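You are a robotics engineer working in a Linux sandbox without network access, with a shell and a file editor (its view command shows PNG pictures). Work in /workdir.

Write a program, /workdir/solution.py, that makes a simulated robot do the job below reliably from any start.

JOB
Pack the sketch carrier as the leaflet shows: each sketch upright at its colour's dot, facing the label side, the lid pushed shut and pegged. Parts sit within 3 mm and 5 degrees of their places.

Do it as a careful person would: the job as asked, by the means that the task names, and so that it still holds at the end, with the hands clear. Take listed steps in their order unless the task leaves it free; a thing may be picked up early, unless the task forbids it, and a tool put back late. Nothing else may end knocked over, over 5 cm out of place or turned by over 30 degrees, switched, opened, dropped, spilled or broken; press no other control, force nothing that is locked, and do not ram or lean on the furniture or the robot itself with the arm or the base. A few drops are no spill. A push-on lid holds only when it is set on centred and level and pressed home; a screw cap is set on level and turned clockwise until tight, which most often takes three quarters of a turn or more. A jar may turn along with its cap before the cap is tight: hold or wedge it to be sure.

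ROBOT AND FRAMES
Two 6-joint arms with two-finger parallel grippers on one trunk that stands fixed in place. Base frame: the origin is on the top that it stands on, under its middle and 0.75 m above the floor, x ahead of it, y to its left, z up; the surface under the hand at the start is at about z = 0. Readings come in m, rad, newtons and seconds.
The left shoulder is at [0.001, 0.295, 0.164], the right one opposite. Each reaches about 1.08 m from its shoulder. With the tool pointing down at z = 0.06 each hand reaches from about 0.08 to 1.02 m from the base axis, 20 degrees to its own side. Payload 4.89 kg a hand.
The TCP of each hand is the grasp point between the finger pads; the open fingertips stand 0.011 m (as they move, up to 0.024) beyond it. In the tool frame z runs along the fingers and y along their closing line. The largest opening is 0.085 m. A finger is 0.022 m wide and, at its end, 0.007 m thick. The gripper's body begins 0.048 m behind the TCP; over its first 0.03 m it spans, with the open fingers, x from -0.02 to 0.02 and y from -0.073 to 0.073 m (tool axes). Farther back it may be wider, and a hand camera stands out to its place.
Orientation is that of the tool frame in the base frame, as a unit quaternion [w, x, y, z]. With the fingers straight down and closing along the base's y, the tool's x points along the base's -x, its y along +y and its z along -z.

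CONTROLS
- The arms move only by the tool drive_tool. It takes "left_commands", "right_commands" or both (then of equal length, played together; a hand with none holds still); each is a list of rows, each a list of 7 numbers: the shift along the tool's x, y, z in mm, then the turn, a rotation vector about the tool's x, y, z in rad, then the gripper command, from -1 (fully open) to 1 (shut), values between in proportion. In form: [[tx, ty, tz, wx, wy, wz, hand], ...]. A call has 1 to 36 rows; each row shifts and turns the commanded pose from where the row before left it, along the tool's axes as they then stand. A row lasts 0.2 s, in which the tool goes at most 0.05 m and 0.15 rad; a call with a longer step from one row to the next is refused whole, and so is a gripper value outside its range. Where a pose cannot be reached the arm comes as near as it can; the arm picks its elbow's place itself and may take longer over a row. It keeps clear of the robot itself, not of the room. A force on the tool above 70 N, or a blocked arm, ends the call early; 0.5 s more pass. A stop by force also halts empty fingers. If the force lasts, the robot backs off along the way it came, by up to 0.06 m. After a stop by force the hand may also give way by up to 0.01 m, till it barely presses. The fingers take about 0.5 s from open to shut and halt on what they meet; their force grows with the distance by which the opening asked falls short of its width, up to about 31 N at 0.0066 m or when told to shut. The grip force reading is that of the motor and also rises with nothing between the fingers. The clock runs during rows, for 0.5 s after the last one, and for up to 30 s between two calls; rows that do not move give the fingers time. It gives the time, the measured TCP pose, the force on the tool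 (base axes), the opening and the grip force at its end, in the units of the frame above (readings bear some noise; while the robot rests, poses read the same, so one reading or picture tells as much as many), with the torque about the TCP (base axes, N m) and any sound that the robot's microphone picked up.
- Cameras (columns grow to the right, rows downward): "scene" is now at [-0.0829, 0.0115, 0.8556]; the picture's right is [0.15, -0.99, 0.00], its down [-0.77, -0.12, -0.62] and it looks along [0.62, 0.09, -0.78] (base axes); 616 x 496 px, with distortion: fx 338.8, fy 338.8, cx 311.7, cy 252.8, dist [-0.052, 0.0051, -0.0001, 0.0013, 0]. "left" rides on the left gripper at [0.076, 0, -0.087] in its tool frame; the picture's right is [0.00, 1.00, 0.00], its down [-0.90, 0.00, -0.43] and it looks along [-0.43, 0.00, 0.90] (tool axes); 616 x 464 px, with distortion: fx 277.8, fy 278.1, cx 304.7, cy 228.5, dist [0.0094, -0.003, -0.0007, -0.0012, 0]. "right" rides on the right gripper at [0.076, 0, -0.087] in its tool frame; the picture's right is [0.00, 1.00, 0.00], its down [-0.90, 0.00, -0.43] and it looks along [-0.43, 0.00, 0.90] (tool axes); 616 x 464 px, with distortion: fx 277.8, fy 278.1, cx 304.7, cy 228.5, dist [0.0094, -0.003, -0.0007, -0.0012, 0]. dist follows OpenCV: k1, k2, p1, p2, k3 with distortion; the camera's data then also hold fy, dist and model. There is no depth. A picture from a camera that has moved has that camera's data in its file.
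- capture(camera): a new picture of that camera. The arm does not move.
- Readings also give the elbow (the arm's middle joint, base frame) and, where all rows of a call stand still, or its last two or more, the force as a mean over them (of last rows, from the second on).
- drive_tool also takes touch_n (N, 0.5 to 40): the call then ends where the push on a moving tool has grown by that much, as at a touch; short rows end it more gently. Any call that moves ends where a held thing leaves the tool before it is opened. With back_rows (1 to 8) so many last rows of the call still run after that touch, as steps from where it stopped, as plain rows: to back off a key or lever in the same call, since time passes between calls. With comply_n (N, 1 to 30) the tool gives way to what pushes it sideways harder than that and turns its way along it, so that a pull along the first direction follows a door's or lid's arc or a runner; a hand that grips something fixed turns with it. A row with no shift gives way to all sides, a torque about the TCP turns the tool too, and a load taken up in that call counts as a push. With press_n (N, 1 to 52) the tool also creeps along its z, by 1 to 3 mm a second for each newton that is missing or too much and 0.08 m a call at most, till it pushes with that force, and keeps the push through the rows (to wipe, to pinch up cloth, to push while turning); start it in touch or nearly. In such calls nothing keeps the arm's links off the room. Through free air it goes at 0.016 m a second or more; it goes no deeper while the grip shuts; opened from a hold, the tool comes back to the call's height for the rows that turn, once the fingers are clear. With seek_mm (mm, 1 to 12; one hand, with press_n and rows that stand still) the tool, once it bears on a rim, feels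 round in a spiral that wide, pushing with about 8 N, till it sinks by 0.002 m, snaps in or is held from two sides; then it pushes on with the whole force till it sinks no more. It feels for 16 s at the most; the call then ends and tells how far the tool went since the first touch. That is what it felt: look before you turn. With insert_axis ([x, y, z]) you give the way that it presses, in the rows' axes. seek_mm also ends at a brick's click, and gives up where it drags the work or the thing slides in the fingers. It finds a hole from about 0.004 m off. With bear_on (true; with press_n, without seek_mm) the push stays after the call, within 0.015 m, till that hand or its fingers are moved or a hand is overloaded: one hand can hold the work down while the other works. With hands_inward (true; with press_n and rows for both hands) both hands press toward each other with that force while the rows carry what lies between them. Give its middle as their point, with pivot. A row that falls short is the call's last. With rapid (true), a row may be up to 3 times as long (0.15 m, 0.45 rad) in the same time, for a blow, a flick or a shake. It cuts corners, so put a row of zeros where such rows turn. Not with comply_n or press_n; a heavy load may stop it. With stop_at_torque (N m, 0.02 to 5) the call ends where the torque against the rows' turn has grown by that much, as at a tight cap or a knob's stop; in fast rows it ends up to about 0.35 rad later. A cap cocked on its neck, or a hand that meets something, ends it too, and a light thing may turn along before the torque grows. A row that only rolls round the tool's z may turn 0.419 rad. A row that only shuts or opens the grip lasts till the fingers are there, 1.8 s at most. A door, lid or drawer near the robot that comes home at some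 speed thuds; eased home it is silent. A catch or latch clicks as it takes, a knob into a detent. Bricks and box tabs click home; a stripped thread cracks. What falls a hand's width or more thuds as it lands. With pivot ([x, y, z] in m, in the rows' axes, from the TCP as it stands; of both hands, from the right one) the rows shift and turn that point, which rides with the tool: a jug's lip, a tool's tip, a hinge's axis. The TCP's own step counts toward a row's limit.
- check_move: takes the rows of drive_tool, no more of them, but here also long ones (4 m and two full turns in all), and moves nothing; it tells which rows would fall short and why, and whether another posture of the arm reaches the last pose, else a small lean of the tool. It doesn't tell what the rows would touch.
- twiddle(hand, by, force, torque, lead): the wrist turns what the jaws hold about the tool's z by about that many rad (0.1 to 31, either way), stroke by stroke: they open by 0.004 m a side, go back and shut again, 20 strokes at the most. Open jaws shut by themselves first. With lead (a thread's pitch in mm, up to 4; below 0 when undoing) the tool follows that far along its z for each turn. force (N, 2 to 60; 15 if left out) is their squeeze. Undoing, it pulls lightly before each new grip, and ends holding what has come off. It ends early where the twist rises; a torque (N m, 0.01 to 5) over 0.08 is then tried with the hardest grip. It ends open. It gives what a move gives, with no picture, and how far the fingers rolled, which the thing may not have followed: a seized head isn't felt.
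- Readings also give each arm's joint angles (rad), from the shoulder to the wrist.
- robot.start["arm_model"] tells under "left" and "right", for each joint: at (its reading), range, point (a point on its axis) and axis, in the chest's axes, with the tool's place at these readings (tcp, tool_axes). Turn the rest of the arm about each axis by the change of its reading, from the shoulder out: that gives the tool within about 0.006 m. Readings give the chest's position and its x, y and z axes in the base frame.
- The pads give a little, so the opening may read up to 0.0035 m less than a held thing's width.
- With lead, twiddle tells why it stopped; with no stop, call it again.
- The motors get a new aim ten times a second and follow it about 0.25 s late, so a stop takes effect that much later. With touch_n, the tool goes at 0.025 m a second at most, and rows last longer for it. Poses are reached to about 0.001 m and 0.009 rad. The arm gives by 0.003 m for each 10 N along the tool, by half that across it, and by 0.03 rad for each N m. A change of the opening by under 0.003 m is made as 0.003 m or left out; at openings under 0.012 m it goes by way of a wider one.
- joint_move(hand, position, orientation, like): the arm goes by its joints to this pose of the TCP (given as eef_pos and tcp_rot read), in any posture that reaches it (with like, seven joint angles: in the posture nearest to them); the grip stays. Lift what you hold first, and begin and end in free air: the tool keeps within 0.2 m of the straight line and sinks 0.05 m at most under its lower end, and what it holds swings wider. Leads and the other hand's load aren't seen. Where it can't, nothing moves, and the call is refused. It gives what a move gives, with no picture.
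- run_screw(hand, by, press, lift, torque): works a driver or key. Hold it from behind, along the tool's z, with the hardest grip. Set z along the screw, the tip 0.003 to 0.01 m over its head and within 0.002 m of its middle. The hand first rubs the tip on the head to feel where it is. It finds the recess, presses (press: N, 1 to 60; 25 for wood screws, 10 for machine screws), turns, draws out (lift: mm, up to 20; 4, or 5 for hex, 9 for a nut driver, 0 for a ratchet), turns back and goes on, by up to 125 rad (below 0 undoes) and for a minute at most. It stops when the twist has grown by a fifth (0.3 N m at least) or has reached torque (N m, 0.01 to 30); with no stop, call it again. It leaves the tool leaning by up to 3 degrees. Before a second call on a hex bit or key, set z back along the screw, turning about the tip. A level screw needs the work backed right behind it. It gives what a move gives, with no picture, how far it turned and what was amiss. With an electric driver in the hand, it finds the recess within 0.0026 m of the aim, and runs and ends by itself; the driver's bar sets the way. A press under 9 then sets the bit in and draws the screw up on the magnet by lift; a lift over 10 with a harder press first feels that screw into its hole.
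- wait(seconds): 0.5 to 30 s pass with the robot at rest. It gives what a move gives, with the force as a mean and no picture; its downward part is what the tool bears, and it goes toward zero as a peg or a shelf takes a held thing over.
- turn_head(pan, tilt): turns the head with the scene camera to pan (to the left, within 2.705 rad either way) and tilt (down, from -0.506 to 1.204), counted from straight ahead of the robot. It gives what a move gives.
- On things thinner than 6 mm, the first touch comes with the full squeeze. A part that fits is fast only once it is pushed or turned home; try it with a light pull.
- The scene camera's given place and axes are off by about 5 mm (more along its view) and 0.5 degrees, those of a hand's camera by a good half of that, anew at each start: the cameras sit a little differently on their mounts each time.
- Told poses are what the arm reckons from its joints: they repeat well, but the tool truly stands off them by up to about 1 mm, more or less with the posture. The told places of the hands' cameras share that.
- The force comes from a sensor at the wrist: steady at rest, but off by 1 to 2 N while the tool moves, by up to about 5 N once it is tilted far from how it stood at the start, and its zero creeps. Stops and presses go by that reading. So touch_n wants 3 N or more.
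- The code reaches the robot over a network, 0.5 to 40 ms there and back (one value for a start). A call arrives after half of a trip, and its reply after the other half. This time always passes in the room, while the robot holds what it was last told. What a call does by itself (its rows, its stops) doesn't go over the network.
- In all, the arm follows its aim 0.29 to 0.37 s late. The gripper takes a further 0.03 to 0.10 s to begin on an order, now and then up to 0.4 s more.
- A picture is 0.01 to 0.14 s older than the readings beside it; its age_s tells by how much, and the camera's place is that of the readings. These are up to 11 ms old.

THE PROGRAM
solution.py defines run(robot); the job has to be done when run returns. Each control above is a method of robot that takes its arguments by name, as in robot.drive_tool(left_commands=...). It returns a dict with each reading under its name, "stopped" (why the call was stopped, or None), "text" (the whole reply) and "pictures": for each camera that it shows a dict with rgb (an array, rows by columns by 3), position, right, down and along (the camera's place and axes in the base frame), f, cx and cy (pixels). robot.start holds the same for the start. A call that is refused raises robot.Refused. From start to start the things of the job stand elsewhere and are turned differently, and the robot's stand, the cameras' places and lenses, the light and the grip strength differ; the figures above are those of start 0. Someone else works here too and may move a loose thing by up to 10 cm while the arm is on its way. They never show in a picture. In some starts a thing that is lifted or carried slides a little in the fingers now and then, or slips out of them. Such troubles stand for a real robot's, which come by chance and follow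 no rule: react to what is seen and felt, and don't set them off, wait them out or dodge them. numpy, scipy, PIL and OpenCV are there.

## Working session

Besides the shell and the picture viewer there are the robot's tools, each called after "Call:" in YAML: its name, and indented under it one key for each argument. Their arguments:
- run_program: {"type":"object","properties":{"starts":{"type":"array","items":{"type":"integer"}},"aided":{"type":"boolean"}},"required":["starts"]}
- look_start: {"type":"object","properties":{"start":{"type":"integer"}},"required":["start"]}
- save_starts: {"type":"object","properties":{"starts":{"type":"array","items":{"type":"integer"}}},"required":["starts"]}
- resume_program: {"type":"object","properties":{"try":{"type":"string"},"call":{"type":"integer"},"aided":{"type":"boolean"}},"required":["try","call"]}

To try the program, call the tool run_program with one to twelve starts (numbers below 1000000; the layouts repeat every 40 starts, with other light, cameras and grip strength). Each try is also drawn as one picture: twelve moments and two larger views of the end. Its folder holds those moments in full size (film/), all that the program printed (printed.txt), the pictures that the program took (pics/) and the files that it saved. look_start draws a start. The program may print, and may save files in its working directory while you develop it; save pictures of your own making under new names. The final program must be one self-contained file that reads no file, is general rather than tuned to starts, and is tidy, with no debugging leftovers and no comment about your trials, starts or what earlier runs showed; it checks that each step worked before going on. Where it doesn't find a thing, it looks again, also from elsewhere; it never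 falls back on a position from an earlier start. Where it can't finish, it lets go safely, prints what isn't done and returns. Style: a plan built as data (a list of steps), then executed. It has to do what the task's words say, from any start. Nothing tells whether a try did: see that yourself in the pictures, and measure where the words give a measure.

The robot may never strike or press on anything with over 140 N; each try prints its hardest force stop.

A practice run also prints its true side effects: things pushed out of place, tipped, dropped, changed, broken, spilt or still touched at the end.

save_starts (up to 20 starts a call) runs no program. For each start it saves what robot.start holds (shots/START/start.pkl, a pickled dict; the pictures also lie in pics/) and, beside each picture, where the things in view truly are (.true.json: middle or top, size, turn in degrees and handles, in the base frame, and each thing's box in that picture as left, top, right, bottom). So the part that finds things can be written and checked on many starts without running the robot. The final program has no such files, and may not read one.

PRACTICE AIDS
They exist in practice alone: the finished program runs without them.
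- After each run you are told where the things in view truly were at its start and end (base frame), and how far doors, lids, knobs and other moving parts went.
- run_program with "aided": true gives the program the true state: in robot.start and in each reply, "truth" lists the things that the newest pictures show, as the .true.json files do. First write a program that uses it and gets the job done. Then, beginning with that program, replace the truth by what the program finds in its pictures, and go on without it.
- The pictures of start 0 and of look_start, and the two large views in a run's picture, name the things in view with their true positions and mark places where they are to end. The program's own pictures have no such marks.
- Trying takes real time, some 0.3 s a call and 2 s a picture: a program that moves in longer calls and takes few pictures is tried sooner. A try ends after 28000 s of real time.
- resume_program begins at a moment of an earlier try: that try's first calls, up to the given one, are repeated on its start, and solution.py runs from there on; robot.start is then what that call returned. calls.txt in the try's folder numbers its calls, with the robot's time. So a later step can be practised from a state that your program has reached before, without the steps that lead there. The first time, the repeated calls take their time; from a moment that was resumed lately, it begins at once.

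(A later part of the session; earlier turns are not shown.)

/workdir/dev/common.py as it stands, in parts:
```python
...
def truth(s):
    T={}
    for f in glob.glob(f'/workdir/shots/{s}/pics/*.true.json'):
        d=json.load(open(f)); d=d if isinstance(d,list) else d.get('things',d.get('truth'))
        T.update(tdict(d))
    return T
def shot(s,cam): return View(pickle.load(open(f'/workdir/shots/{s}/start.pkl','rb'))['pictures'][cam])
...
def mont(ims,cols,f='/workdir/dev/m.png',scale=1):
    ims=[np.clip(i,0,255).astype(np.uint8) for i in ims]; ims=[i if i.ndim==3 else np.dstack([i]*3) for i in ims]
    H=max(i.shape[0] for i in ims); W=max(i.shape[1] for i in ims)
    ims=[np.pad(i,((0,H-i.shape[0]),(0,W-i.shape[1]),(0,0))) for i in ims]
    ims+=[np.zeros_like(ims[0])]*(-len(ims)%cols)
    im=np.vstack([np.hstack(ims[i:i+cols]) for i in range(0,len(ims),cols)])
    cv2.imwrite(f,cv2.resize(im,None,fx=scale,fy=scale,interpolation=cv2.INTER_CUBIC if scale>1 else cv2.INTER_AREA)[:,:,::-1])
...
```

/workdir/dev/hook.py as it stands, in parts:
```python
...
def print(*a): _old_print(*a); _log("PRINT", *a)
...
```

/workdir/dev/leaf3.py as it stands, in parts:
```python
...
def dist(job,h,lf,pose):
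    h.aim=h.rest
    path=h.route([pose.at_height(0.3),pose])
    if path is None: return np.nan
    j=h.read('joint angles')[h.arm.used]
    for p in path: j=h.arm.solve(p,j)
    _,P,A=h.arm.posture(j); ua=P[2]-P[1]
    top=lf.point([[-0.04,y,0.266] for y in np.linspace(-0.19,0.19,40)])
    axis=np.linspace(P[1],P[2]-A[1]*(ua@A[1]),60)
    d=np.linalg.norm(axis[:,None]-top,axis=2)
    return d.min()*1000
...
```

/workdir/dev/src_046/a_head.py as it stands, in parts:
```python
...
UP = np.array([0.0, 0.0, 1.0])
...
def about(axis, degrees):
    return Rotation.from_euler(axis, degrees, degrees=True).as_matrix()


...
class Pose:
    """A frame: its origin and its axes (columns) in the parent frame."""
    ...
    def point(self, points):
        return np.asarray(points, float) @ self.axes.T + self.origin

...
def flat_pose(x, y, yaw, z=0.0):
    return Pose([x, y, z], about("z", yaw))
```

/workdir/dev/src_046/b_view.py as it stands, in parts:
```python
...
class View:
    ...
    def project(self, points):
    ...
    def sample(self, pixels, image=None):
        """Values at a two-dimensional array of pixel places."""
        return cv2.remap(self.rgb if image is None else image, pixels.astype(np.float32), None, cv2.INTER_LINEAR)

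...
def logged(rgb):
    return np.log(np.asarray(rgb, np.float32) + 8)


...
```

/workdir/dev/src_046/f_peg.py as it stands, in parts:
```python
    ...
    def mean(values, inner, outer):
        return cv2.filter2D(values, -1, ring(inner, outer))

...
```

View /workdir/start0/pics/000_scene.png

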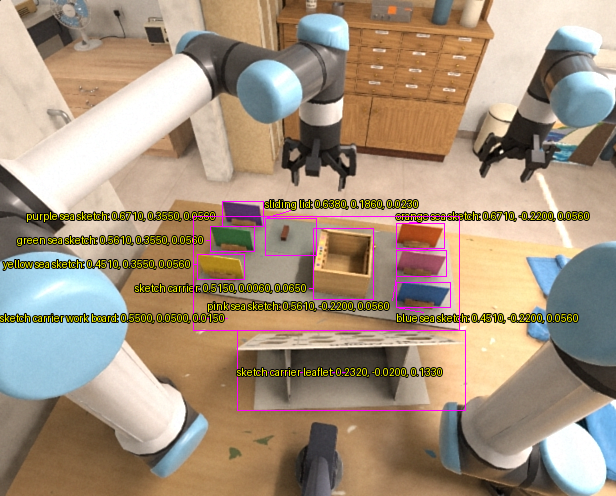

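```bash
cd /workdir/dev; cat > tleaf.py <<'EOF'
from common import *
ims=[]
for s in [1,2,9,13,20,31,33,38,27]:
    T=truth(s); v=shot(s,'scene'); l=T['leaflet']; lf=flat_pose(l['centre'][0],l['centre'][1],l['yaw']-90)
    c=v.project(lf.point([0,0,0.1])); x0=int(np.clip(c[0]-170,0,616-340)); y0=int(np.clip(c[1]-95,0,496-190))
    im=cv2.resize(v.rgb,None,fx=2,fy=2,interpolation=cv2.INTER_CUBIC)
    for p in [(-.0965,-.21,0),(-.0965,.21,0),(.0965,.21,0),(.0965,-.21,0),(-.04,-.19,.266),(-.04,.19,.266)]:
        q=v.project(lf.point(p))*2+0.5; cv2.circle(im,tuple(int(a) for a in q),3,(255,0,0),1)
    ims.append(im[2*y0:2*y0+380,2*x0:2*x0+680])
mont(ims,3)
EOF
python3 tleaf.py
```

```text
(no output)
```

View /workdir/dev/m.png

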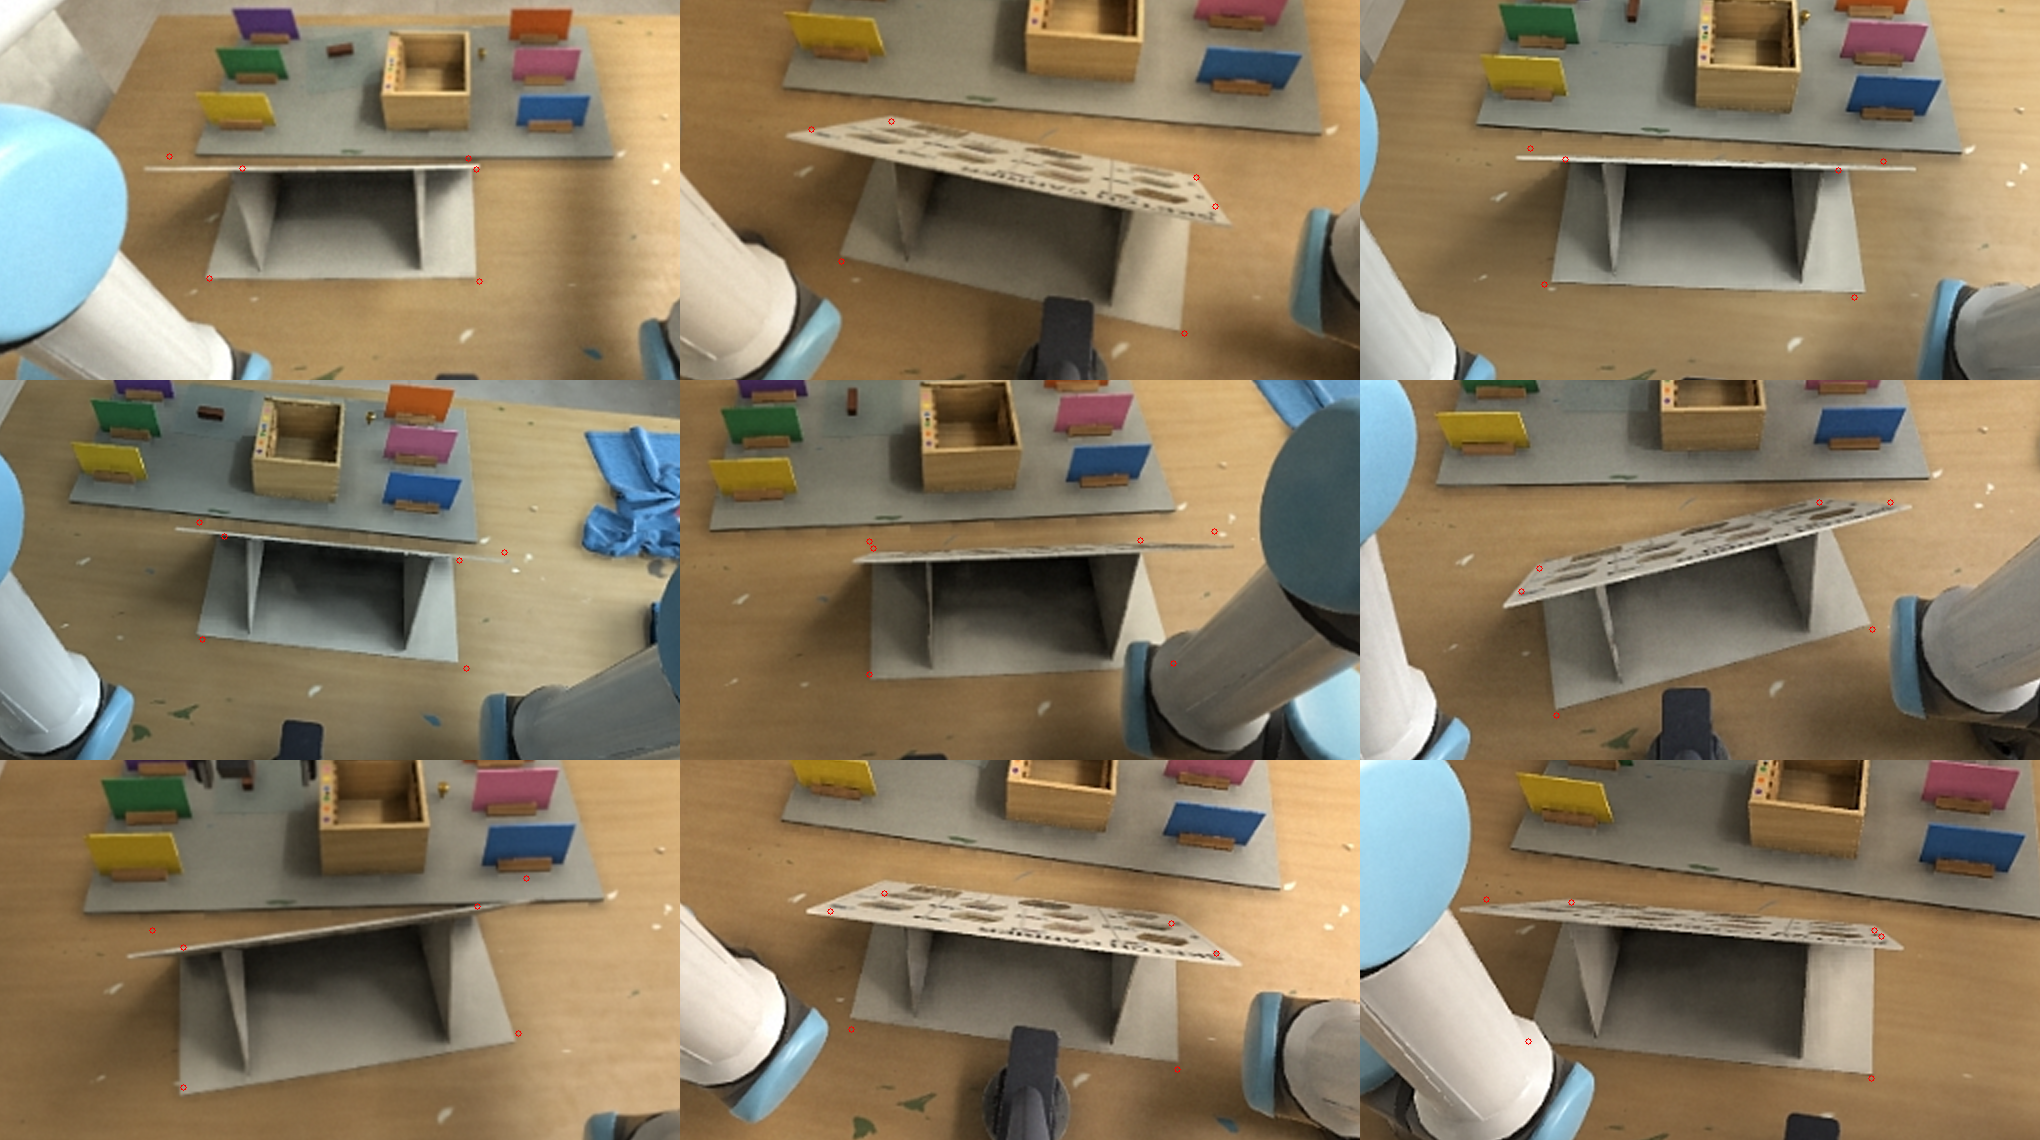

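```bash
cd /workdir/dev; cat > tleaf2.py <<'EOF'
from common import *
def model(xt=-0.06,rib=0.135):
    segs=[((-.0965,-.21,.002),(-.0965,.21,.002),14),((xt,-.21,.265),(xt,.21,.265),14)]
    for s in (-1,1):
        segs+=[((-.0965,s*.21,.002),(0.04,s*.21,.002),10)]
    return np.concatenate([np.linspace(a,b,n) for a,b,n in segs])
def find_leaflet(view,carrier,M):
    sharp=np.minimum(np.linalg.norm(np.dstack([cv2.Sobel(logged(view.softened),-1,*o) for o in ((1,0),(0,1))]),axis=2),0.8)
    sharp=cv2.GaussianBlur(sharp,(0,0),0.8)
    sh=np.stack(np.meshgrid(np.arange(-0.34,-0.20,0.003),np.arange(-0.14,0.2,0.004),0),-1).reshape(-1,1,3)+carrier
    best=[]
    for yaw in np.arange(-20,20.1,1):
        sc=view.sample(view.project(sh+M@about('z',yaw).T),sharp).mean(1); i=sc.argmax(); best.append((sc[i],yaw,sh[i,0]))
    s,yaw,o=max(best,key=lambda b:b[0])
    return flat_pose(o[0],o[1],yaw),s
if __name__=='__main__':
  for xt in (-0.055,-0.06,-0.065):
    R=[];t0=time.time()
    for s in range(40):
        try: T=truth(s); l=T['leaflet']; c=np.array(T['carrier']['centre'])*[1,1,0]
        except: continue
        p,sc=find_leaflet(shot(s,'scene'),c,model(xt))
        R.append(np.r_[s,(p.origin-l['centre'])[:2]*1000,p.yaw-l['yaw']+90,sc*100])
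    R=np.array(R); print(xt,np.median(R,0),R.std(0),R[:,4].min(),(time.time()-t0)/len(R)); print(R[(np.abs(R[:,1:3]).max(1)>15)|(np.abs(R[:,3])>2)])
EOF
python3 tleaf2.py
```

```text
-0.055 [21.5   3.5   2.5   0.   72.28] [11.65  6.15  7.46  0.67  2.13] 65.64631652832031 1.2233428557713826
[[11.    9.   17.    0.   74.58]]
-0.06 [21.5  5.   3.5  0.  72.8] [11.65  6.43  7.52  0.61  2.39] 66.3016586303711 1.3002946906619601
[[11.    9.   17.    0.   73.76]
 [15.   17.    4.    0.   74.82]]
-0.065 [21.5   5.5   2.    0.   69.12] [11.65  9.91  7.56  0.58  3.21] 61.080223083496094 1.2956012023819818
[[11.   12.   17.    0.   68.93]
 [15.   17.    4.    0.   71.37]
 [20.   49.    0.    0.   65.87]
 [38.   16.    3.    1.   61.78]]
```

```bash
cd /workdir/dev; sed -i 's/\[\[-0.04,y,0.266\] for y in np.linspace(-0.19,0.19,40)\]/[[-0.057,y,0.265] for y in np.linspace(-0.21,0.21,40)]/' leaf3.py; python3 leaf3.py; cat hook.py | head -60; ls ../runs | tail -30 | tr '\n' ' '; grep -h "leaflet" ../runs/04[36]*/printed.txt | head -20
```

```text
1 [ 84. 113. 106. 130. 125. 186. 203. 235.] [319. 184.] 91.0 [568.  56.]
2 [ 37.  nan  45.  66.  63. 122. 136. 131.] [189.  66.] 84.0 [468.   6.]
5 [ 85.  nan  90.  94.  84. 118. 135. 148.] [225.  -1.] 96.0 [518.   6.]
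6 [ 48.  nan  61.  79.  55. 128. 144. 156.] [216.  48.] 85.0 [518.   6.]
10 [ 81.  nan 101. 117.  80. 153. 173. 206.] [289.  25.] 92.0 [568.   6.]
12 [ 59.  nan  73.  95. 104. 144. 160. 173.] [226.  73.] 82.0 [518.   6.]
14 [ 15.  nan  25.  45.  53. 101. 113. 123.] [224.  86.] 96.0 [518.   6.]
15 [ 74.  nan  87. 105.  94. 150. 168. 180.] [224.  30.] 81.0 [518.   6.]
17 [ 39.  nan  51.  72.  68. 127. 140. 150.] [243. 146.] 95.0 [518.   6.]
21 [ 26.  nan  35.  56.  53. 106. 119. 112.] [195.  99.] 91.0 [468. -44.]
22 [ 39.  nan  51.  72.  68. 125. 139. 150.] [227.  99.] 89.0 [518.   6.]
25 [ 82.  nan  94. 110.  98. 151. 169. 182.] [218.  14.] 80.0 [518.   6.]
26 [ 49.  nan  64.  86.  77. 130. 145. 156.] [243.  94.] 92.0 [518. -44.]
27 [ 30.  46.  39.  60.  59. 123. 135. 148.] [235. 152.] 93.0 [518.  56.]
28 [ 79.  nan 100. 118.  99. 157. 176. 210.] [291.  34.] 91.0 [568.   6.]
38 [ 46.  nan  48.  49.  46.  87. 102.  97.] [172.  31.] 92.0 [468.   6.]
39 [ 84.  nan  87.  89.  87. 119. 135. 131.] [185.  -7.] 91.0 [468.   6.]
[ 14.8   45.75  24.8   45.05  46.    87.5  102.07  96.91] [ 98.47 115.25 106.48 114.96 102.38 148.48 167.53 176.9 ] [0.29 0.03 0.26 0.11 0.17 0.   0.   0.  ]
left [-0.19 -0.5   1.85  1.35  1.57 -1.76] 
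 [[  60.    420.    164.  ]
 [  85.43  284.4   164.  ]
 [-138.    375.7   537.62]
 [ 238.24  446.33  622.02]
 [ 261.69  321.52  622.02]
 [ 359.97  340.03  522.  ]] [[-2.97 -1.66  0.03 -1.15 -2.97 -3.05]
 [ 2.97  1.95  2.86  4.76  2.97  3.05]]
right [-0.19 -0.5   1.85  1.35  1.57  1.39] 
 [[  60.   -420.    164.  ]
 [  85.42 -284.34  164.  ]
 [-138.04 -375.79  537.51]
 [ 238.26 -446.32  621.73]
 [ 261.68 -321.43  621.73]
 [ 359.99 -339.84  521.72]] [[-2.97 -1.66  0.03 -1.15 -2.97 -3.05]
 [ 2.97  1.95  2.86  4.76  2.97  3.05]]


# ======== dev hook
import pickle, sys, traceback
np.set_printoptions(suppress=True, precision=1, linewidth=250)
_LOG = open("log.txt", "w")
_N = [0]; _T = {}
_old_print = print
def _log(*a): _old_print(*a, file=_LOG, flush=True)
def print(*a): _old_print(*a); _log("PRINT", *a)
def _short(n): return n.replace(' sea sketch','').replace('sketch carrier ','').replace('sketch ','').replace('sliding ','').replace('locking ','')
def _who():
    names = [f.name for f in traceback.extract_stack()[:-2]]
    return "/".join([n for n in names[names.index("carry_out") + 1:] if n not in ("travel", "look_from", "_move", "<genexpr>", "new", "take_fallen", "carry_out", "pack_sketch", "take_sketch", "look", "use", "capture")][-3:]) if "carry_out" in names else ""
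def _pp(p): return f"{p.origin*1000} y{p.yaw:.1f} t{np.degrees(np.arcsin(p.axes[2,0])):.1f},{np.degrees(np.arcsin(p.axes[2,1])):.1f}" if p is not None else None
_old_move = Hand.move
def _move(self, *goals, **k):
    try:
        return _old_move(self, *goals, **k)
    finally:
        r = self.reply; g = goals[-1] if goals else self.aim
        st = (r["stopped"] or "")
        st = "TOUCH" if "as much as was asked" in st else st[:90]
        _log(f"{r['clock']:6.1f} {self.side[0]} {_who()} {g.origin*1000} e{(self.pose.origin-g.origin)*1000} r{np.degrees(turn_of(self.pose.axes@g.axes.T))} F{self.read('ft_force')} gap{self.gap*1000:.1f} {st} {r.get('heard') or ''}")
Hand.move = _move
class _Spy:
    def __init__(self, robot): self.r = robot; self.start = robot.start; self.Refused = robot.Refused; self.job = None
    def __getattr__(self, n): return getattr(self.r, n)
    def check_move(self, **k):
        r = self.r.check_move(**k)
        if "fall short" in r["text"]: _log("      CHECK", _who(), r["text"][:150])
        return r
    def joint_move(self, **k):
        _log("      JOINT_MOVE"); return self.r.joint_move(**k)
    def capture(self, camera):
        r = self.r.capture(camera=camera); p = dict(r["pictures"][camera]); _N[0] += 1
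        p["rgb"] = np.array(p["rgb"]); p["truth"] = r.get("truth")
        if camera != "scene":
            h = getattr(self.job, camera); p["mount"] = h.mount; p["tcp"] = (h.pose.origin, h.pose.axes)
        pickle.dump(p, open(f"p{_N[0]:03d}.pkl", "wb"))
        now = {_short(t["name"]): t for t in p["truth"] or []}
        changed = [f"{n} {np.array(t['centre'])*1000} y{t.get('yaw')} t{t.get('tilt')}" for n, t in now.items() if n in list(COLOURS) + ["lid", "peg", "carrier", "leaflet"] and (n not in _T or (_T[n]["centre"], _T[n].get("yaw"), _T[n].get("tilt")) != (t["centre"], t.get("yaw"), t.get("tilt")))]
        _T.update(now)
        _log(f"   PIC {_N[0]} {camera} {_who()} TRUTH", "; ".join(changed))
        return r
def _wrap(name, show):
    old = globals()[name]
    def new(*a, **k):
        r = old(*a, **k); _log("     ", name, show(r, *a)); return r
    globals()[name] = new
_wrap("fit_carrier", lambda r, v, d: f"{len(d)} {_pp(r)}")
_wrap("find_sketch", lambda r, *a: _pp(r))
_wrap("find_fallen", lambda r, *a: f"{r[1]:.2f} {_pp(r[0])} " + (f"n{r[0].axes[:,0]*100} top{r[0].axes[:,2]*100}" if r[0] else ""))
_wrap("sight_fallen", lambda r, *a: _pp(r))
_wrap("inspect_held", lambda r, j, h, n, g: f"{r.origin*1000} top{r.axes[:,2]*100} guess {g.origin*1000} {g.axes[:,2]*100}")
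_wrap("held_sketch", lambda r, v, e: f"{_pp(r)} d{(r.origin-e.origin)*1000}")
_wrap("find_lid", lambda r, *a: _pp(r))
_wrap("find_lid_in_groove", lambda r, v, c: r and _pp(c.inverse() * r))
_wrap("find_peg", lambda r, *a: [f"{p.origin*1000} a{p.axes[:,2]*100}" for p, _ in r])
_wrap("peg_shows", lambda r, *a: r)
045_start88 046_start100 046_start101 046_start102 046_start103 046_start104 046_start92 046_start93 046_start94 046_start95 046_start96 046_start97 046_start99 047_start104 048_start104 049_start104 050_start104 051_start104 052_start0 052_start11 052_start14 052_start16 052_start20 052_start24 052_start26 052_start29 052_start33 052_start4 052_start7 052_start9 
```

```bash
cd /workdir; grep -n "DROP\|PRINT\|leaflet\|sight_fallen \|close_on\|drag" runs/052_start14/log.txt | cut -c1-230 | head -70
```

```text
4:   PIC 1 left find_carrier/overviews TRUTH pink [ 561. -220.   56.] y90.0 t2; yellow [451. 355.  56.] y90.0 t2; blue [ 451. -220.   56.] y90.0 t2; green [561. 355.  56.] y90.0 t2; orange [ 671. -220.   56.] y90.0 t2; purple [671
114:DROP right 4 [ 452.1 -220.4  217.7]
116:PRINT pack the blue sketch: it slipped out of the right hand
168: 203.0 r pinch_fallen/locate_fallen/sight_fallen [ 388.9 -273.2  193.5] e[-0.5 -0.2  0.1] r[ 0.  -0.  -0.3] F[-0.6  0.4 -0.6] gap15.0  
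169:   PIC 42 right pinch_fallen/locate_fallen/sight_fallen TRUTH 
171: 216.0 r pinch_fallen/locate_fallen/sight_fallen [ 390.9 -219.8  201.1] e[-0.6  0.   0.5] r[-0.1  0.3  0.1] F[-0.1  1.6 -0.7] gap15.0  
172:   PIC 43 right pinch_fallen/locate_fallen/sight_fallen TRUTH 
174:      sight_fallen [ 389.9 -220.3   12.6] y9.2 t89.6,-0.1
175:PRINT pack the blue sketch: there is no room for the fingers round it
206: 265.7 r pinch_fallen/locate_fallen/sight_fallen [ 388.7 -274.   193.4] e[ 0.  -0.1  0.2] r[ 0.3 -0.2  0.2] F[-0.4  0.8 -0.1] gap15.0  
207:   PIC 53 right pinch_fallen/locate_fallen/sight_fallen TRUTH 
209: 280.2 r pinch_fallen/locate_fallen/sight_fallen [ 390.5 -220.   201.2] e[0.  0.4 0.4] r[-0.   0.2  0.1] F[-0.3  1.6 -0.8] gap15.0  
210:   PIC 54 right pinch_fallen/locate_fallen/sight_fallen TRUTH 
212:      sight_fallen [ 389.8 -220.2   12.6] y1.3 t89.6,-0.0
213:PRINT pack the blue sketch: there is no room for the fingers round it
291:DROP left 4 [672.5 355.7 217.7]
293:PRINT pack the purple sketch: it slipped out of the left hand
298:   PIC 68 left sketch_is_packed/watch_carrier TRUTH purple [619. 352.  21.] y90.0 t101; leaflet [241.  88. 133.] y92.0 t0
325: 434.5 l pinch_fallen/locate_fallen/sight_fallen [654.4 349.3 204.4] e[ 0.3 -0.5 -0.7] r[-0.1 -0.   0.1] F[-0.3  0.2 -0.9] gap15.0  
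326:   PIC 77 left pinch_fallen/locate_fallen/sight_fallen TRUTH 
328: 442.1 l pinch_fallen/locate_fallen/sight_fallen [707.2 352.6 186.4] e[-0.1 -0.6  0.1] r[ 0.  -0.  -0.2] F[-0.1  0.1  0.5] gap15.0  
329:   PIC 78 left pinch_fallen/locate_fallen/sight_fallen TRUTH 
331:      sight_fallen [618.7 352.7  21.1] y179.5 t78.4,-0.1
333: 450.4 l pinch_raised_edge/close_on/close_on [680.6 299.1  65.3] e[ 0.2 -1.5 36. ] r[-0.1  0.3 -0.2] F[-0.7 -2.1 -1.3] gap22.8 stopped in row 19 (left hand): the arm was blocked (upper arm on something outside); the c 
334:PRINT pack the purple sketch: stopped in row 19 (left hand): the arm was blocked (upper arm on something outside); the commanded pose is now the measured one
337:   PIC 79 left sketch_is_packed/watch_carrier TRUTH leaflet [262.  88. 133.] y89.0 t0
364: 494.1 l pinch_fallen/locate_fallen/sight_fallen [654.1 348.9 204.4] e[-0.5 -0.3 -0.3] r[-0.  -0.1  0.3] F[ 0.4  0.4 -0.7] gap15.0  
365:   PIC 88 left pinch_fallen/locate_fallen/sight_fallen TRUTH 
367: 501.0 l pinch_fallen/locate_fallen/sight_fallen [706.8 353.  186.7] e[0.7 0.  0.4] r[-0.  -0.2  0.1] F[-0.3 -0.6  0.1] gap15.0  
368:   PIC 89 left pinch_fallen/locate_fallen/sight_fallen TRUTH 
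370:      sight_fallen [618.7 352.7  21.3] y179.3 t78.4,-0.1
372: 508.7 l pinch_raised_edge/close_on/close_on [680.5 406.5  65.3] e[-0.4 -0.5  1.8] r[-0.   0.1  0. ] F[-0.2 -1.4  0.4] gap22.8  
373: 509.6 l close_on/close_on/reach_for [680.5 406.5  65.3] e[0.4 0.2 1. ] r[-0.1 -0.1 -0. ] F[-0.3 -1.6  0.6] gap22.8  
374: 511.5 l close_on/close_on/reach_for [666.7 406.5  44.4] e[ 0.3  0.5 -0. ] r[-0.  -0.1 -0.1] F[ 0.1 -2.   0.6] gap22.8  
375: 513.1 l pinch_raised_edge/close_on/close_on [666.7 406.5  44.4] e[0.4 0.6 0.8] r[-0.   0.4 -0.1] F[-0.7 -2.2  3.6] gap9.9  
380:   PIC 90 right inspect_held TRUTH purple [560. 184. 199.] y90.0 t135; leaflet [275.  90. 133.] y86.0 t0
457: 658.5 r pinch_fallen/locate_fallen/sight_fallen [ 388.7 -272.7  193. ] e[-0.2 -0.3  0.4] r[-0.  0.  0.] F[0.  0.5 0.2] gap15.0  
458:   PIC 104 right pinch_fallen/locate_fallen/sight_fallen TRUTH 
460: 672.7 r pinch_fallen/locate_fallen/sight_fallen [ 390.2 -219.9  201.1] e[-0.1  0.3 -0.1] r[-0.1  0.1 -0. ] F[ 0.2  1.3 -0.6] gap15.0  
461:   PIC 105 right pinch_fallen/locate_fallen/sight_fallen TRUTH 
463:      sight_fallen [ 389.9 -220.1   12.6] y52.3 t89.9,-0.1
464:PRINT pack the blue sketch: there is no room for the fingers round it
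495: 723.6 r pinch_fallen/locate_fallen/sight_fallen [ 388.4 -273.9  192.5] e[-0.6  0.1 -0.2] r[ 0.2  0.1 -0. ] F[-0.3 -0.1  0.2] gap15.0  
496:   PIC 115 right pinch_fallen/locate_fallen/sight_fallen TRUTH 
498: 738.0 r pinch_fallen/locate_fallen/sight_fallen [ 391.2 -219.8  201.1] e[-0.3 -0.1 -0.1] r[-0.1 -0.  -0.2] F[0.1 1.5 0. ] gap15.0  
499:   PIC 116 right pinch_fallen/locate_fallen/sight_fallen TRUTH 
501:      sight_fallen [ 389.8 -220.1   12.7] y4.1 t89.6,-0.0
502:PRINT pack the blue sketch: there is no room for the fingers round it
533: 786.8 r pinch_fallen/locate_fallen/sight_fallen [ 388.8 -274.3  193.3] e[-0.5 -0.2 -0.7] r[ 0.2 -0.  -0.2] F[-0.9 -0.1  0.6] gap15.0  
534:   PIC 126 right pinch_fallen/locate_fallen/sight_fallen TRUTH 
536: 801.1 r pinch_fallen/locate_fallen/sight_fallen [ 390.2 -219.8  201. ] e[0.2 0.3 0.1] r[ 0.  -0.2  0.2] F[ 0.2  1.  -0.2] gap15.0  
537:   PIC 127 right pinch_fallen/locate_fallen/sight_fallen TRUTH 
539:      sight_fallen [ 390.  -220.1   12.6] y25.6 t89.8,-0.1
540:PRINT pack the blue sketch: there is no room for the fingers round it
542:PRINT Not done: pack the blue sketch; slide the lid shut; peg the lid; take the hands away
```

```bash
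cd /workdir; for r in runs/04[36]_* runs/036_*; do echo -n "$r: "; grep -ho "leaflet \[[^]]*\] y[-0-9.]*" $r/log.txt | sed -n '1p;$p' | tr '\n' ' '; echo; done | head -5; ls runs/046_start94; grep -n "leaflet" runs/046_start94/printed.txt | head
```

```text
runs/043_start80: 
runs/043_start81: 
runs/043_start82: 
runs/043_start83: 
runs/043_start84: 
calls.txt
film
film.png
log.txt
p001.pkl
p002.pkl
p003.pkl
p004.pkl
p005.pkl
p006.pkl
p007.pkl
p008.pkl
p009.pkl
p010.pkl
p011.pkl
p012.pkl
p013.pkl
p014.pkl
p015.pkl
p016.pkl
p017.pkl
p018.pkl
p019.pkl
p020.pkl
p021.pkl
p022.pkl
p023.pkl
p024.pkl
p025.pkl
p026.pkl
p027.pkl
p028.pkl
p029.pkl
p030.pkl
p031.pkl
p032.pkl
p033.pkl
p034.pkl
p035.pkl
p036.pkl
p037.pkl
p038.pkl
p039.pkl
p040.pkl
p041.pkl
p042.pkl
p043.pkl
p044.pkl
p045.pkl
p046.pkl
p047.pkl
p048.pkl
p049.pkl
p050.pkl
p051.pkl
p052.pkl
pics
printed.txt
solution.py
```

```bash
cd /workdir/dev; cp -r ../src src_052; python3 - <<'EOF'
from common import *
from collections import Counter
C=Counter()
for s in range(40):
    try: T=truth(s); b=T['work board']; c=T['carrier']
    except: continue
    C[tuple(np.round((np.array(b['centre'])-c['centre'])*1000)),tuple(b['size']),b['yaw'],c['yaw']]+=1
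print(C)
EOF
grep -n "lowest_gripper_z\|BOARD_Z\|obstacle_points\|leaflet\|lowest_z" ../src/*.py | cut -c1-190; for s in 9 11 14; do grep -n "DROP\|sight_fallen \[[^e]*$" ../runs/052_start$s/log.txt | head -4; done; sed -n 60,100p hook.py; head -3 ../runs/052_start9/calls.txt | cut -c1-200
```

```text
Counter({((np.float64(35.0), np.float64(44.0), np.float64(-50.0)), (0.76, 0.33, 0.03), 90.0, 90.0): 38})
../src/a_head.py:13:BOARD_Z = 0.011
../src/d_sketch.py:9:def lowest_z(sketch):
../src/d_sketch.py:46:    corners = view.onto(quad, BOARD_Z + SKETCH_HEIGHT)
../src/d_sketch.py:56:    corners = view.onto(quad, BOARD_Z)
../src/d_sketch.py:93:            if share + credit > best_score and lowest_z(pose) > -0.008 and cover > 0.3:
../src/d_sketch.py:165:        middle = view.onto(view.project(guess.origin), BOARD_Z + SKETCH_HALF[0])[0]
../src/d_sketch.py:198:    return max((fit for fit in fits if fit[0] is None or -0.01 < lowest_z(fit[0]) < RIM_Z + 0.03), key=lambda fit: fit[1])
../src/e_lid.py:48:def find_lid(view, barred, floor=BOARD_Z):
../src/g_arm.py:45:        self.leaflet_x = np.inf
../src/g_arm.py:56:    def clears_leaflet(self, points, axes):
../src/g_arm.py:57:        """Whether the upper arm stays above the leaflet, which stands between the shoulders from leaflet_x on."""
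../src/g_arm.py:60:        return not np.any((x > self.leaflet_x) & (np.abs(y) < 0.22) & (z < 0.34))
../src/g_arm.py:69:                return joints if within.all() and self.clears_leaflet(points, axes) else None
../src/i_job.py:56:        return RAIL_Z + 0.003 if self.on_carrier(view.onto(pixel, RAIL_Z)[0]) else BOARD_Z
../src/i_job.py:70:            job.left.arm.leaflet_x = job.right.arm.leaflet_x = job.carrier.origin[0] - 0.29
../src/j_room.py:13:        wall = job.carrier * flat_pose(0, 0, yaw) * Pose([CARRIER_HALF - 0.003, 0, (top + BOARD_Z) / 2])
../src/j_room.py:14:        walls.append(box_points(wall, [0.003, CARRIER_HALF, (top - BOARD_Z) / 2]))
../src/j_room.py:22:def obstacle_points(job, name, near):
../src/j_room.py:23:    """Points near a place on the carrier, the leaflet, the lid's handle, the socket, the stands and all sketches but the named one."""
../src/j_room.py:24:    leaflet = Pose(job.carrier.origin + [-0.18, 0.03, 0.135], about("y", -17))
../src/j_room.py:25:    points = [carrier_points(job), box_points(leaflet, [0, 0.27, 0.14], 0.02)]
../src/j_room.py:64:def lowest_gripper_z(tool, opening):
../src/l_fallen.py:68:    """Grows with earlier goes from about this pose, and with a wrist so far ahead that the upper arm leans over the leaflet."""
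../src/l_fallen.py:94:            if pose.axes[2, 2] < -0.5 and lowest_gripper_z(pose, opening) > BOARD_Z + 0.002:
../src/l_fallen.py:249:    other.picked_at = grasp.raised(BOARD_Z - lowest_z(pose * held))
../src/l_fallen.py:265:            sketch = sight_fallen(job, name, rough, obstacle_points(job, name, rough.origin))
../src/l_fallen.py:277:        obstacles = obstacle_points(job, name, sketch.origin)
../src/m_lidpeg.py:99:    hand.picked_at = hand.aim.shifted(job.carrier.axes[:, 1] * 0.01).at_height(BOARD_Z + HANDLE_HEIGHT + LID_GRIP_HEIGHT)
../src/m_lidpeg.py:203:    obstacles, floor = obstacle_points(job, None, peg.origin), peg.point(PEG_SURFACE)[:, 2].min()
../src/m_lidpeg.py:206:        short = max(0, *((lowest_gripper_z(grasp, gap) - floor - 0.0007) / grasp.axes[2, 2] for gap in (width, opening)))
../src/m_lidpeg.py:217:    obstacles, pitch = obstacle_points(job, None, job.carrier.origin), -120 if grasp.held.axes[2, 2] > 0.6 else 90
../src/m_lidpeg.py:219:        place = job.carrier.origin + [-0.015, aside, BOARD_Z + PEG_RADIUS]
114:DROP right 3 [ 502.7 -270.5  195.3]
174:      sight_fallen [ 440.6 -270.9   12.6] y163.8 t89.7,-0.1
212:      sight_fallen [ 440.4 -270.9   12.4] y-26.5 t89.7,0.1
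228:DROP left 10 [560.6 -62.4 240. ]
50:DROP right 3 [ 562.4 -319.7  195.3]
103:DROP left 2 [452.8 255.8 173. ]
167:      sight_fallen [380.7 255.7  11.8] y-178.3 t77.5,0.3
204:      sight_fallen [380.8 255.7  11.6] y-177.5 t77.0,0.5
114:DROP right 4 [ 452.1 -220.4  217.7]
174:      sight_fallen [ 389.9 -220.3   12.6] y9.2 t89.6,-0.1
212:      sight_fallen [ 389.8 -220.2   12.6] y1.3 t89.6,-0.0
291:DROP left 4 [672.5 355.7 217.7]
_wrap("peg_shows", lambda r, *a: r)
_wrap("sight_peg", lambda r, *a: r and f"{r.origin*1000} a{r.axes[:,2]*100}")
_wrap("locate_peg", lambda r, *a: f"{r[0].side} merit {r[1].merit*1000:.1f} open {r[1].opening*1000:.0f} axis {r[1].held.axes[:,2]*100} held {r[1].held.origin*1000} back {-r[1].pose.axes[:,2]*100}")
_wrap("edge_shows", lambda r, *a: r)
_wrap("spot_sketch", lambda r, v, n: n + " " + " | ".join(str(p*1000) for p in r))
_wrap("fit_mount", lambda r, *a: f"{r[0]*1000} {_pp(r[1])} {r[2]:.2f}")
_old_init = Job.__init__
def _init(self, robot): _old_init(self, robot); robot.job = self
Job.__init__ = _init
_old_carry = carry_out
def carry_out(job, step):
    _log("=====", step.what); return _old_carry(job, step)
_old_run = run
def run(robot):
    _old_run(_Spy(robot))
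_wrap("held_lid", lambda r, v, e: f"d{(e.inverse()*r).origin*1000}")
_oe = edge_shows
def edge_shows(view, sketch):
    image = view.patch(sketch * Pose([0, 0.015, SKETCH_HALF[2]]), 0.006, 0.035, 0.0005)[0]
    left, middle, right = (image[:, first:first + 9] for first in (0, 8, 16))
    contrast = np.linalg.norm(middle - np.linspace(left, right, 21), axis=3).min(0)
    _log("      edge contrast %.0f" % np.percentile(contrast.max(1), 20)); return _oe(view, sketch)
_oc2 = close_on
def close_on(job, hand, pinch):
    _log("      PINCH", hand.side, f"merit {pinch.merit*1000:.1f} open {pinch.opening*1000:.1f} back {-pinch.pose.axes[:,2]*100}"); return _oc2(job, hand, pinch)
_wrap("sight_in_carrier", lambda r, j, n: f"{r[1]:.2f} {(r[0].origin)*1000} n{r[0].axes[:,0]*100} top{r[0].axes[:,2]*100}")
1 0.1 s check_move
2 0.1 s check_move
3 4.0 s drive_tool
```

```bash
cd /workdir; sed -n 1,140p src/m_lidpeg.py; cat dev/exp_late.py | head -40; ls dev/exp*
```

```text
# ---------------------------------------------------------------- shutting the lid

LID_GRIP_HEIGHT = 0.005
MOUTH_Y = 0.0715
BACKSTOP = Pose([0, -0.094, 0.085], pointing(-90, 45))


def lid_grips():
    return [Pose(UP * LID_GRIP_HEIGHT, pointing(yaw)) for yaw in (0, 180)]


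def lid_at(front, lift=0.0):
    """The lid in line with its groove and its front edge at that y, in the carrier's frame."""
    return Pose([0, front - LID_FRONT, LID_SHUT.origin[2] + lift])


def lid_spots(job):
    """Rough poses of the lid: where it was seen before, then from ever more pictures."""
    for lid in itertools.chain([job.lid], (find_lid(view, job.on_carrier) for view in job.overviews())):
        if lid is not None and not job.on_carrier(lid.origin):
            yield lid


def locate_lid(job, hand):
    """The lid's pose and the grip for it; the hand ends right above that grip."""
    for lid in lid_spots(job):
        job.use(hand)
        for _ in range(4):
            grips = [grip for grip in lid_grips() if hand.reaches((lid * grip).raised(0.12), lid * grip, job.carrier * lid_at(DOT_Y, 0.1) * grip)]
            if not grips:
                break
            before, lid = lid, find_lid(hand.look_from((lid * grips[0]).raised(0.12), opening=0.04), job.on_carrier)
            if lid is None:
                break
            if np.linalg.norm(lid.origin - before.origin) < 0.008 and abs(wrapped(lid.yaw - before.yaw)) < 10:
                return lid, grips[0]
    raise Trouble("it doesn't show")


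def brace_carrier(job, hand):
    """Sets open fingers behind the carrier, which would slide away from a push."""
    hand.travel(job.carrier * BACKSTOP.shifted([0, -0.02, 0]), opening=0.085)
    hand.move(job.carrier * BACKSTOP, step=0.003, touch=4)


def unbrace_carrier(job, hand):
    hand.move(job.carrier * BACKSTOP.shifted([0, -0.03, 0.01]), step=0.015)
    hand.park()


def enter_groove(job, hand, grip):
    """Feels for the rail with the lid's front edge and slides it a little way in; gives the height found, or None."""
    def tool_at(front, lift):
        return job.carrier * lid_at(front, lift) * grip

    hand.move(tool_at(MOUTH_Y, 0.016), step=0.02)
    if not hand.move(tool_at(MOUTH_Y, -0.006), step=0.0015, touch=3):
        return None
    found = hand.pose.origin[2] - tool_at(MOUTH_Y, 0).origin[2]
    for lift in found + np.array([0.0, 0.0007, -0.0007, 0.0014]):
        hand.move(tool_at(MOUTH_Y, lift), step=0.003, still=1)
        if not hand.move(tool_at(0.04, lift), step=0.003, touch=8):
            return lift
    return None


def lid_in_groove(job, hand):
    """The lid's pose in the carrier's frame, or None if it is not in its groove."""
    for yaw in (0, 20):
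        view = job.watch_carrier(hand, Pose([0, 0.04, 0.23], pointing(yaw)), opening=0.04)
        lid = find_lid_in_groove(view, job.carrier)
        if lid is not None:
            return job.carrier.inverse() * lid
    return None


def in_line(lid):
    return lid is not None and abs(lid.origin[0]) < 0.0016


def is_shut(lid):
    return in_line(lid) and lid.origin[1] - LID_SHUT.origin[1] < 0.002


def take_lid(job, hand):
    lid, grip = locate_lid(job, hand)
    hand.take(lid * grip, 2 * HANDLE_HALF[1])
    hand.lift()
    return grip


def draw_lid_out(job, hand, lid):
    """Takes a lid that lies askew on the carrier and draws it back off the rail."""
    grip = lid_grips()[0]
    hand.take(job.carrier * lid * grip, 2 * HANDLE_HALF[1])
    hand.move(hand.aim.shifted(job.carrier.axes[:, 1] * (lid_at(0.095).origin[1] - lid.origin[1])), step=0.008)
    hand.picked_at = hand.aim.shifted(job.carrier.axes[:, 1] * 0.01).at_height(BOARD_Z + HANDLE_HEIGHT + LID_GRIP_HEIGHT)
    return grip


def slide_lid_in(job, hand, helper, grip):
    """Slides the held lid into its groove, almost to the end."""
    hover = lid_at(0.095, 0.035) * grip
    hand.travel(job.carrier * hover)
    brace_carrier(job, helper)
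    for across in (0, 0.0012, -0.0012):
        view = job.watch_carrier(hand, hover)
        hand.check_grip()
        held = Pose([across, 0, 0]) * held_lid(view, hand.pose * grip.inverse()).inverse() * hand.pose
        lift = enter_groove(job, hand, held)
        if lift is not None:
            hand.picked_at = None
            hand.move(job.carrier * LID_SHUT.shifted([0, 0.008, lift]) * held, step=0.005, touch=14)
            return hand.move(opening=0.04, still=3)
        hand.move(job.carrier * lid_at(0.095, 0.02) * grip, step=0.005)
    raise Trouble("it doesn't go into its groove")


def push_lid_home(job, hand):
    """Pushes the handle with one of the open fingers that stand round it, till the lid stops."""
    toward_rail = job.carrier.axes[:, 1]
    travel = (hand.aim.origin - (job.carrier * LID_SHUT).origin) @ toward_rail + 0.011
    if not hand.move(hand.aim.shifted(-toward_rail * (travel - 0.003)), step=0.005, touch=14):
        hand.move(hand.aim.shifted(-toward_rail * 0.015), step=0.002, touch=12)
    hand.move(hand.aim.shifted(toward_rail * 0.006), hand.aim.shifted(toward_rail * 0.006).raised(0.03), step=0.01)


def shut_lid(job):
    hand, helper = job.left, job.right
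    lid = None if job.first_go("lid") else lid_in_groove(job, job.use(hand))
    if not is_shut(lid):
        if in_line(lid):
            brace_carrier(job, helper)
            hand.reach_for(job.carrier * lid * lid_grips()[0])
        else:
            slide_lid_in(job, hand, helper, take_lid(job, hand) if lid is None else draw_lid_out(job, hand, lid))
        push_lid_home(job, hand)
        unbrace_carrier(job, helper)

def _carry_and_drop(h, goals, steps, j):
    poses = [h.aim]
    for g, s in zip(goals, steps):
        poses += next(ways(poses[-1], g, s))
    n = len(poses) - 1 - j
    poses += [poses[-1]] * 5
    rows = []
    for i, (a, b) in enumerate(zip(poses, poses[1:])):
        r = a.inverse() * b
        rows.append([*(1000 * r.origin), *turn_of(r.axes), 1.0 if i < n else 0.75])
    h.reply = h.robot.drive_tool(**{f"{h.side}_commands": np.array(rows, float).tolist()})
    h.aim, h.opening, h.picked_at = h.pose, 0.02, None
    return j
_old_take = take_standing
SEED = 1; _DROPPED = set(); _RNG = []; SURVEY = True
def take_standing(job, name):
    if not _RNG:
        _RNG.append(np.random.default_rng(int(abs(job.left.mount[0]) * 1e9) + SEED))
        _DROPPED.update(list(COLOURS)[:_RNG[0].integers(0, 6)])
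    if name in _DROPPED: return _old_take(job, name)
    old = Hand.lift
    def lift(h, *a):
        _DROPPED.add(name)
        hover = job.carrier * slot_of(name).shifted([0, -0.010, 0.128]) * SKETCH_GRIP
        _log("DROP", name, _carry_and_drop(h, [h.aim.at_height(0.24), hover], [0.025, 0.045], _RNG[0].choice([-3, -1, -1, 0, 0, 1])))
        h.move(h.aim.raised(0.04))
        if SURVEY:
            pickle.dump((job.faces, {k: (v.origin, v.axes) for k, v in job.stands.items()}, job.carrier.origin, job.carrier.axes), open(f"state_{name}.pkl", "wb"))
            for x, yaw in [(0.03, -90)]:
                h.look_from(job.carrier * Pose([x, -0.01, 0.27], pointing(yaw)), opening=0.015)
            _log("LANDED", name, {k: v for k, v in _T.get(name, {}).items() if k not in ("name", "box")})
        raise Slip(h)
    Hand.lift = lift
    try: return _old_take(job, name)
    finally: Hand.lift = old
GOES, ROUNDS = 3, 1
PLAN = [s for s in PLAN if "lid" not in s.what]
_oc = carry_out
_DEAD = []
dev/exp_corner.py
dev/exp_drops.py
dev/exp_drops2.py
dev/exp_inject.py
dev/exp_late.py
dev/exp_leaf.py
dev/exp_peek.py
dev/exp_peg.py
dev/exp_rel.py
dev/exp_slip.py
dev/exp_spot.py
dev/exp_tilt.py
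```

```bash
cd /workdir; cat > src/c_leaflet.py <<'EOF'


# ---------------------------------------------------------------- finding the leaflet
# It leans on an easel between the robot and the board, where the arms have to spare it.

LEAFLET_SHEET = Pose([0.018, 0, 0.135], about("y", -30))
LEAFLET_HALF = np.array([0, 0.21, 0.15])
EASEL_BACK = np.array([-0.0965, 0, 0.002])


def find_leaflet(view, near):
    """The easel's pose, from the edges of its base and the leaflet's top edge."""
    side, top = LEAFLET_HALF * [0, 1, 0], LEAFLET_SHEET.point(LEAFLET_HALF * UP)
    lines = [(middle - side, middle + side) for middle in (EASEL_BACK, top)]
    lines += [(corner, corner + [0.14, 0, 0]) for corner in lines[0]]
    edges = np.concatenate([np.linspace(*line, 12) for line in lines])
    sharpness = np.minimum(np.linalg.norm(np.dstack(np.gradient(logged(view.softened), axis=(0, 1))), axis=2), 0.1)
    places = near + np.mgrid[-0.07:0.07:0.003, -0.2:0.2:0.004, 0:1].reshape(3, -1).T
    turns = [about("z", yaw) for yaw in range(-20, 21)]
    scores = np.array([view.sample(view.project(places[:, None] + edges @ turn.T), sharpness).mean(1) for turn in turns])
    turn, place = np.unravel_index(scores.argmax(), scores.shape)
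    return Pose(places[place], turns[turn])
EOF
cd dev; python3 - <<'EOF'
from common import *
R=[];t0=time.time()
for s in range(40):
    try: T=truth(s); l=T['leaflet']; c=np.array(T['carrier']['centre'])*[1,1,0]
    except: continue
    p=find_leaflet(shot(s,'scene'),c+[-0.275,0.03,0])
    R.append(np.r_[s,(p.origin-l['centre'])[:2]*1000,p.yaw-l['yaw']+90])
R=np.array(R); print(np.median(R,0),R.std(0),np.abs(R).max(0),(time.time()-t0)/len(R))
import scipy; print(scipy.__version__)
EOF
```

```text
[21.5  3.5  2.   0. ] [11.65  6.16  7.36  0.67] [39. 15. 15.  1.] 1.490493701563941
1.16.1
```

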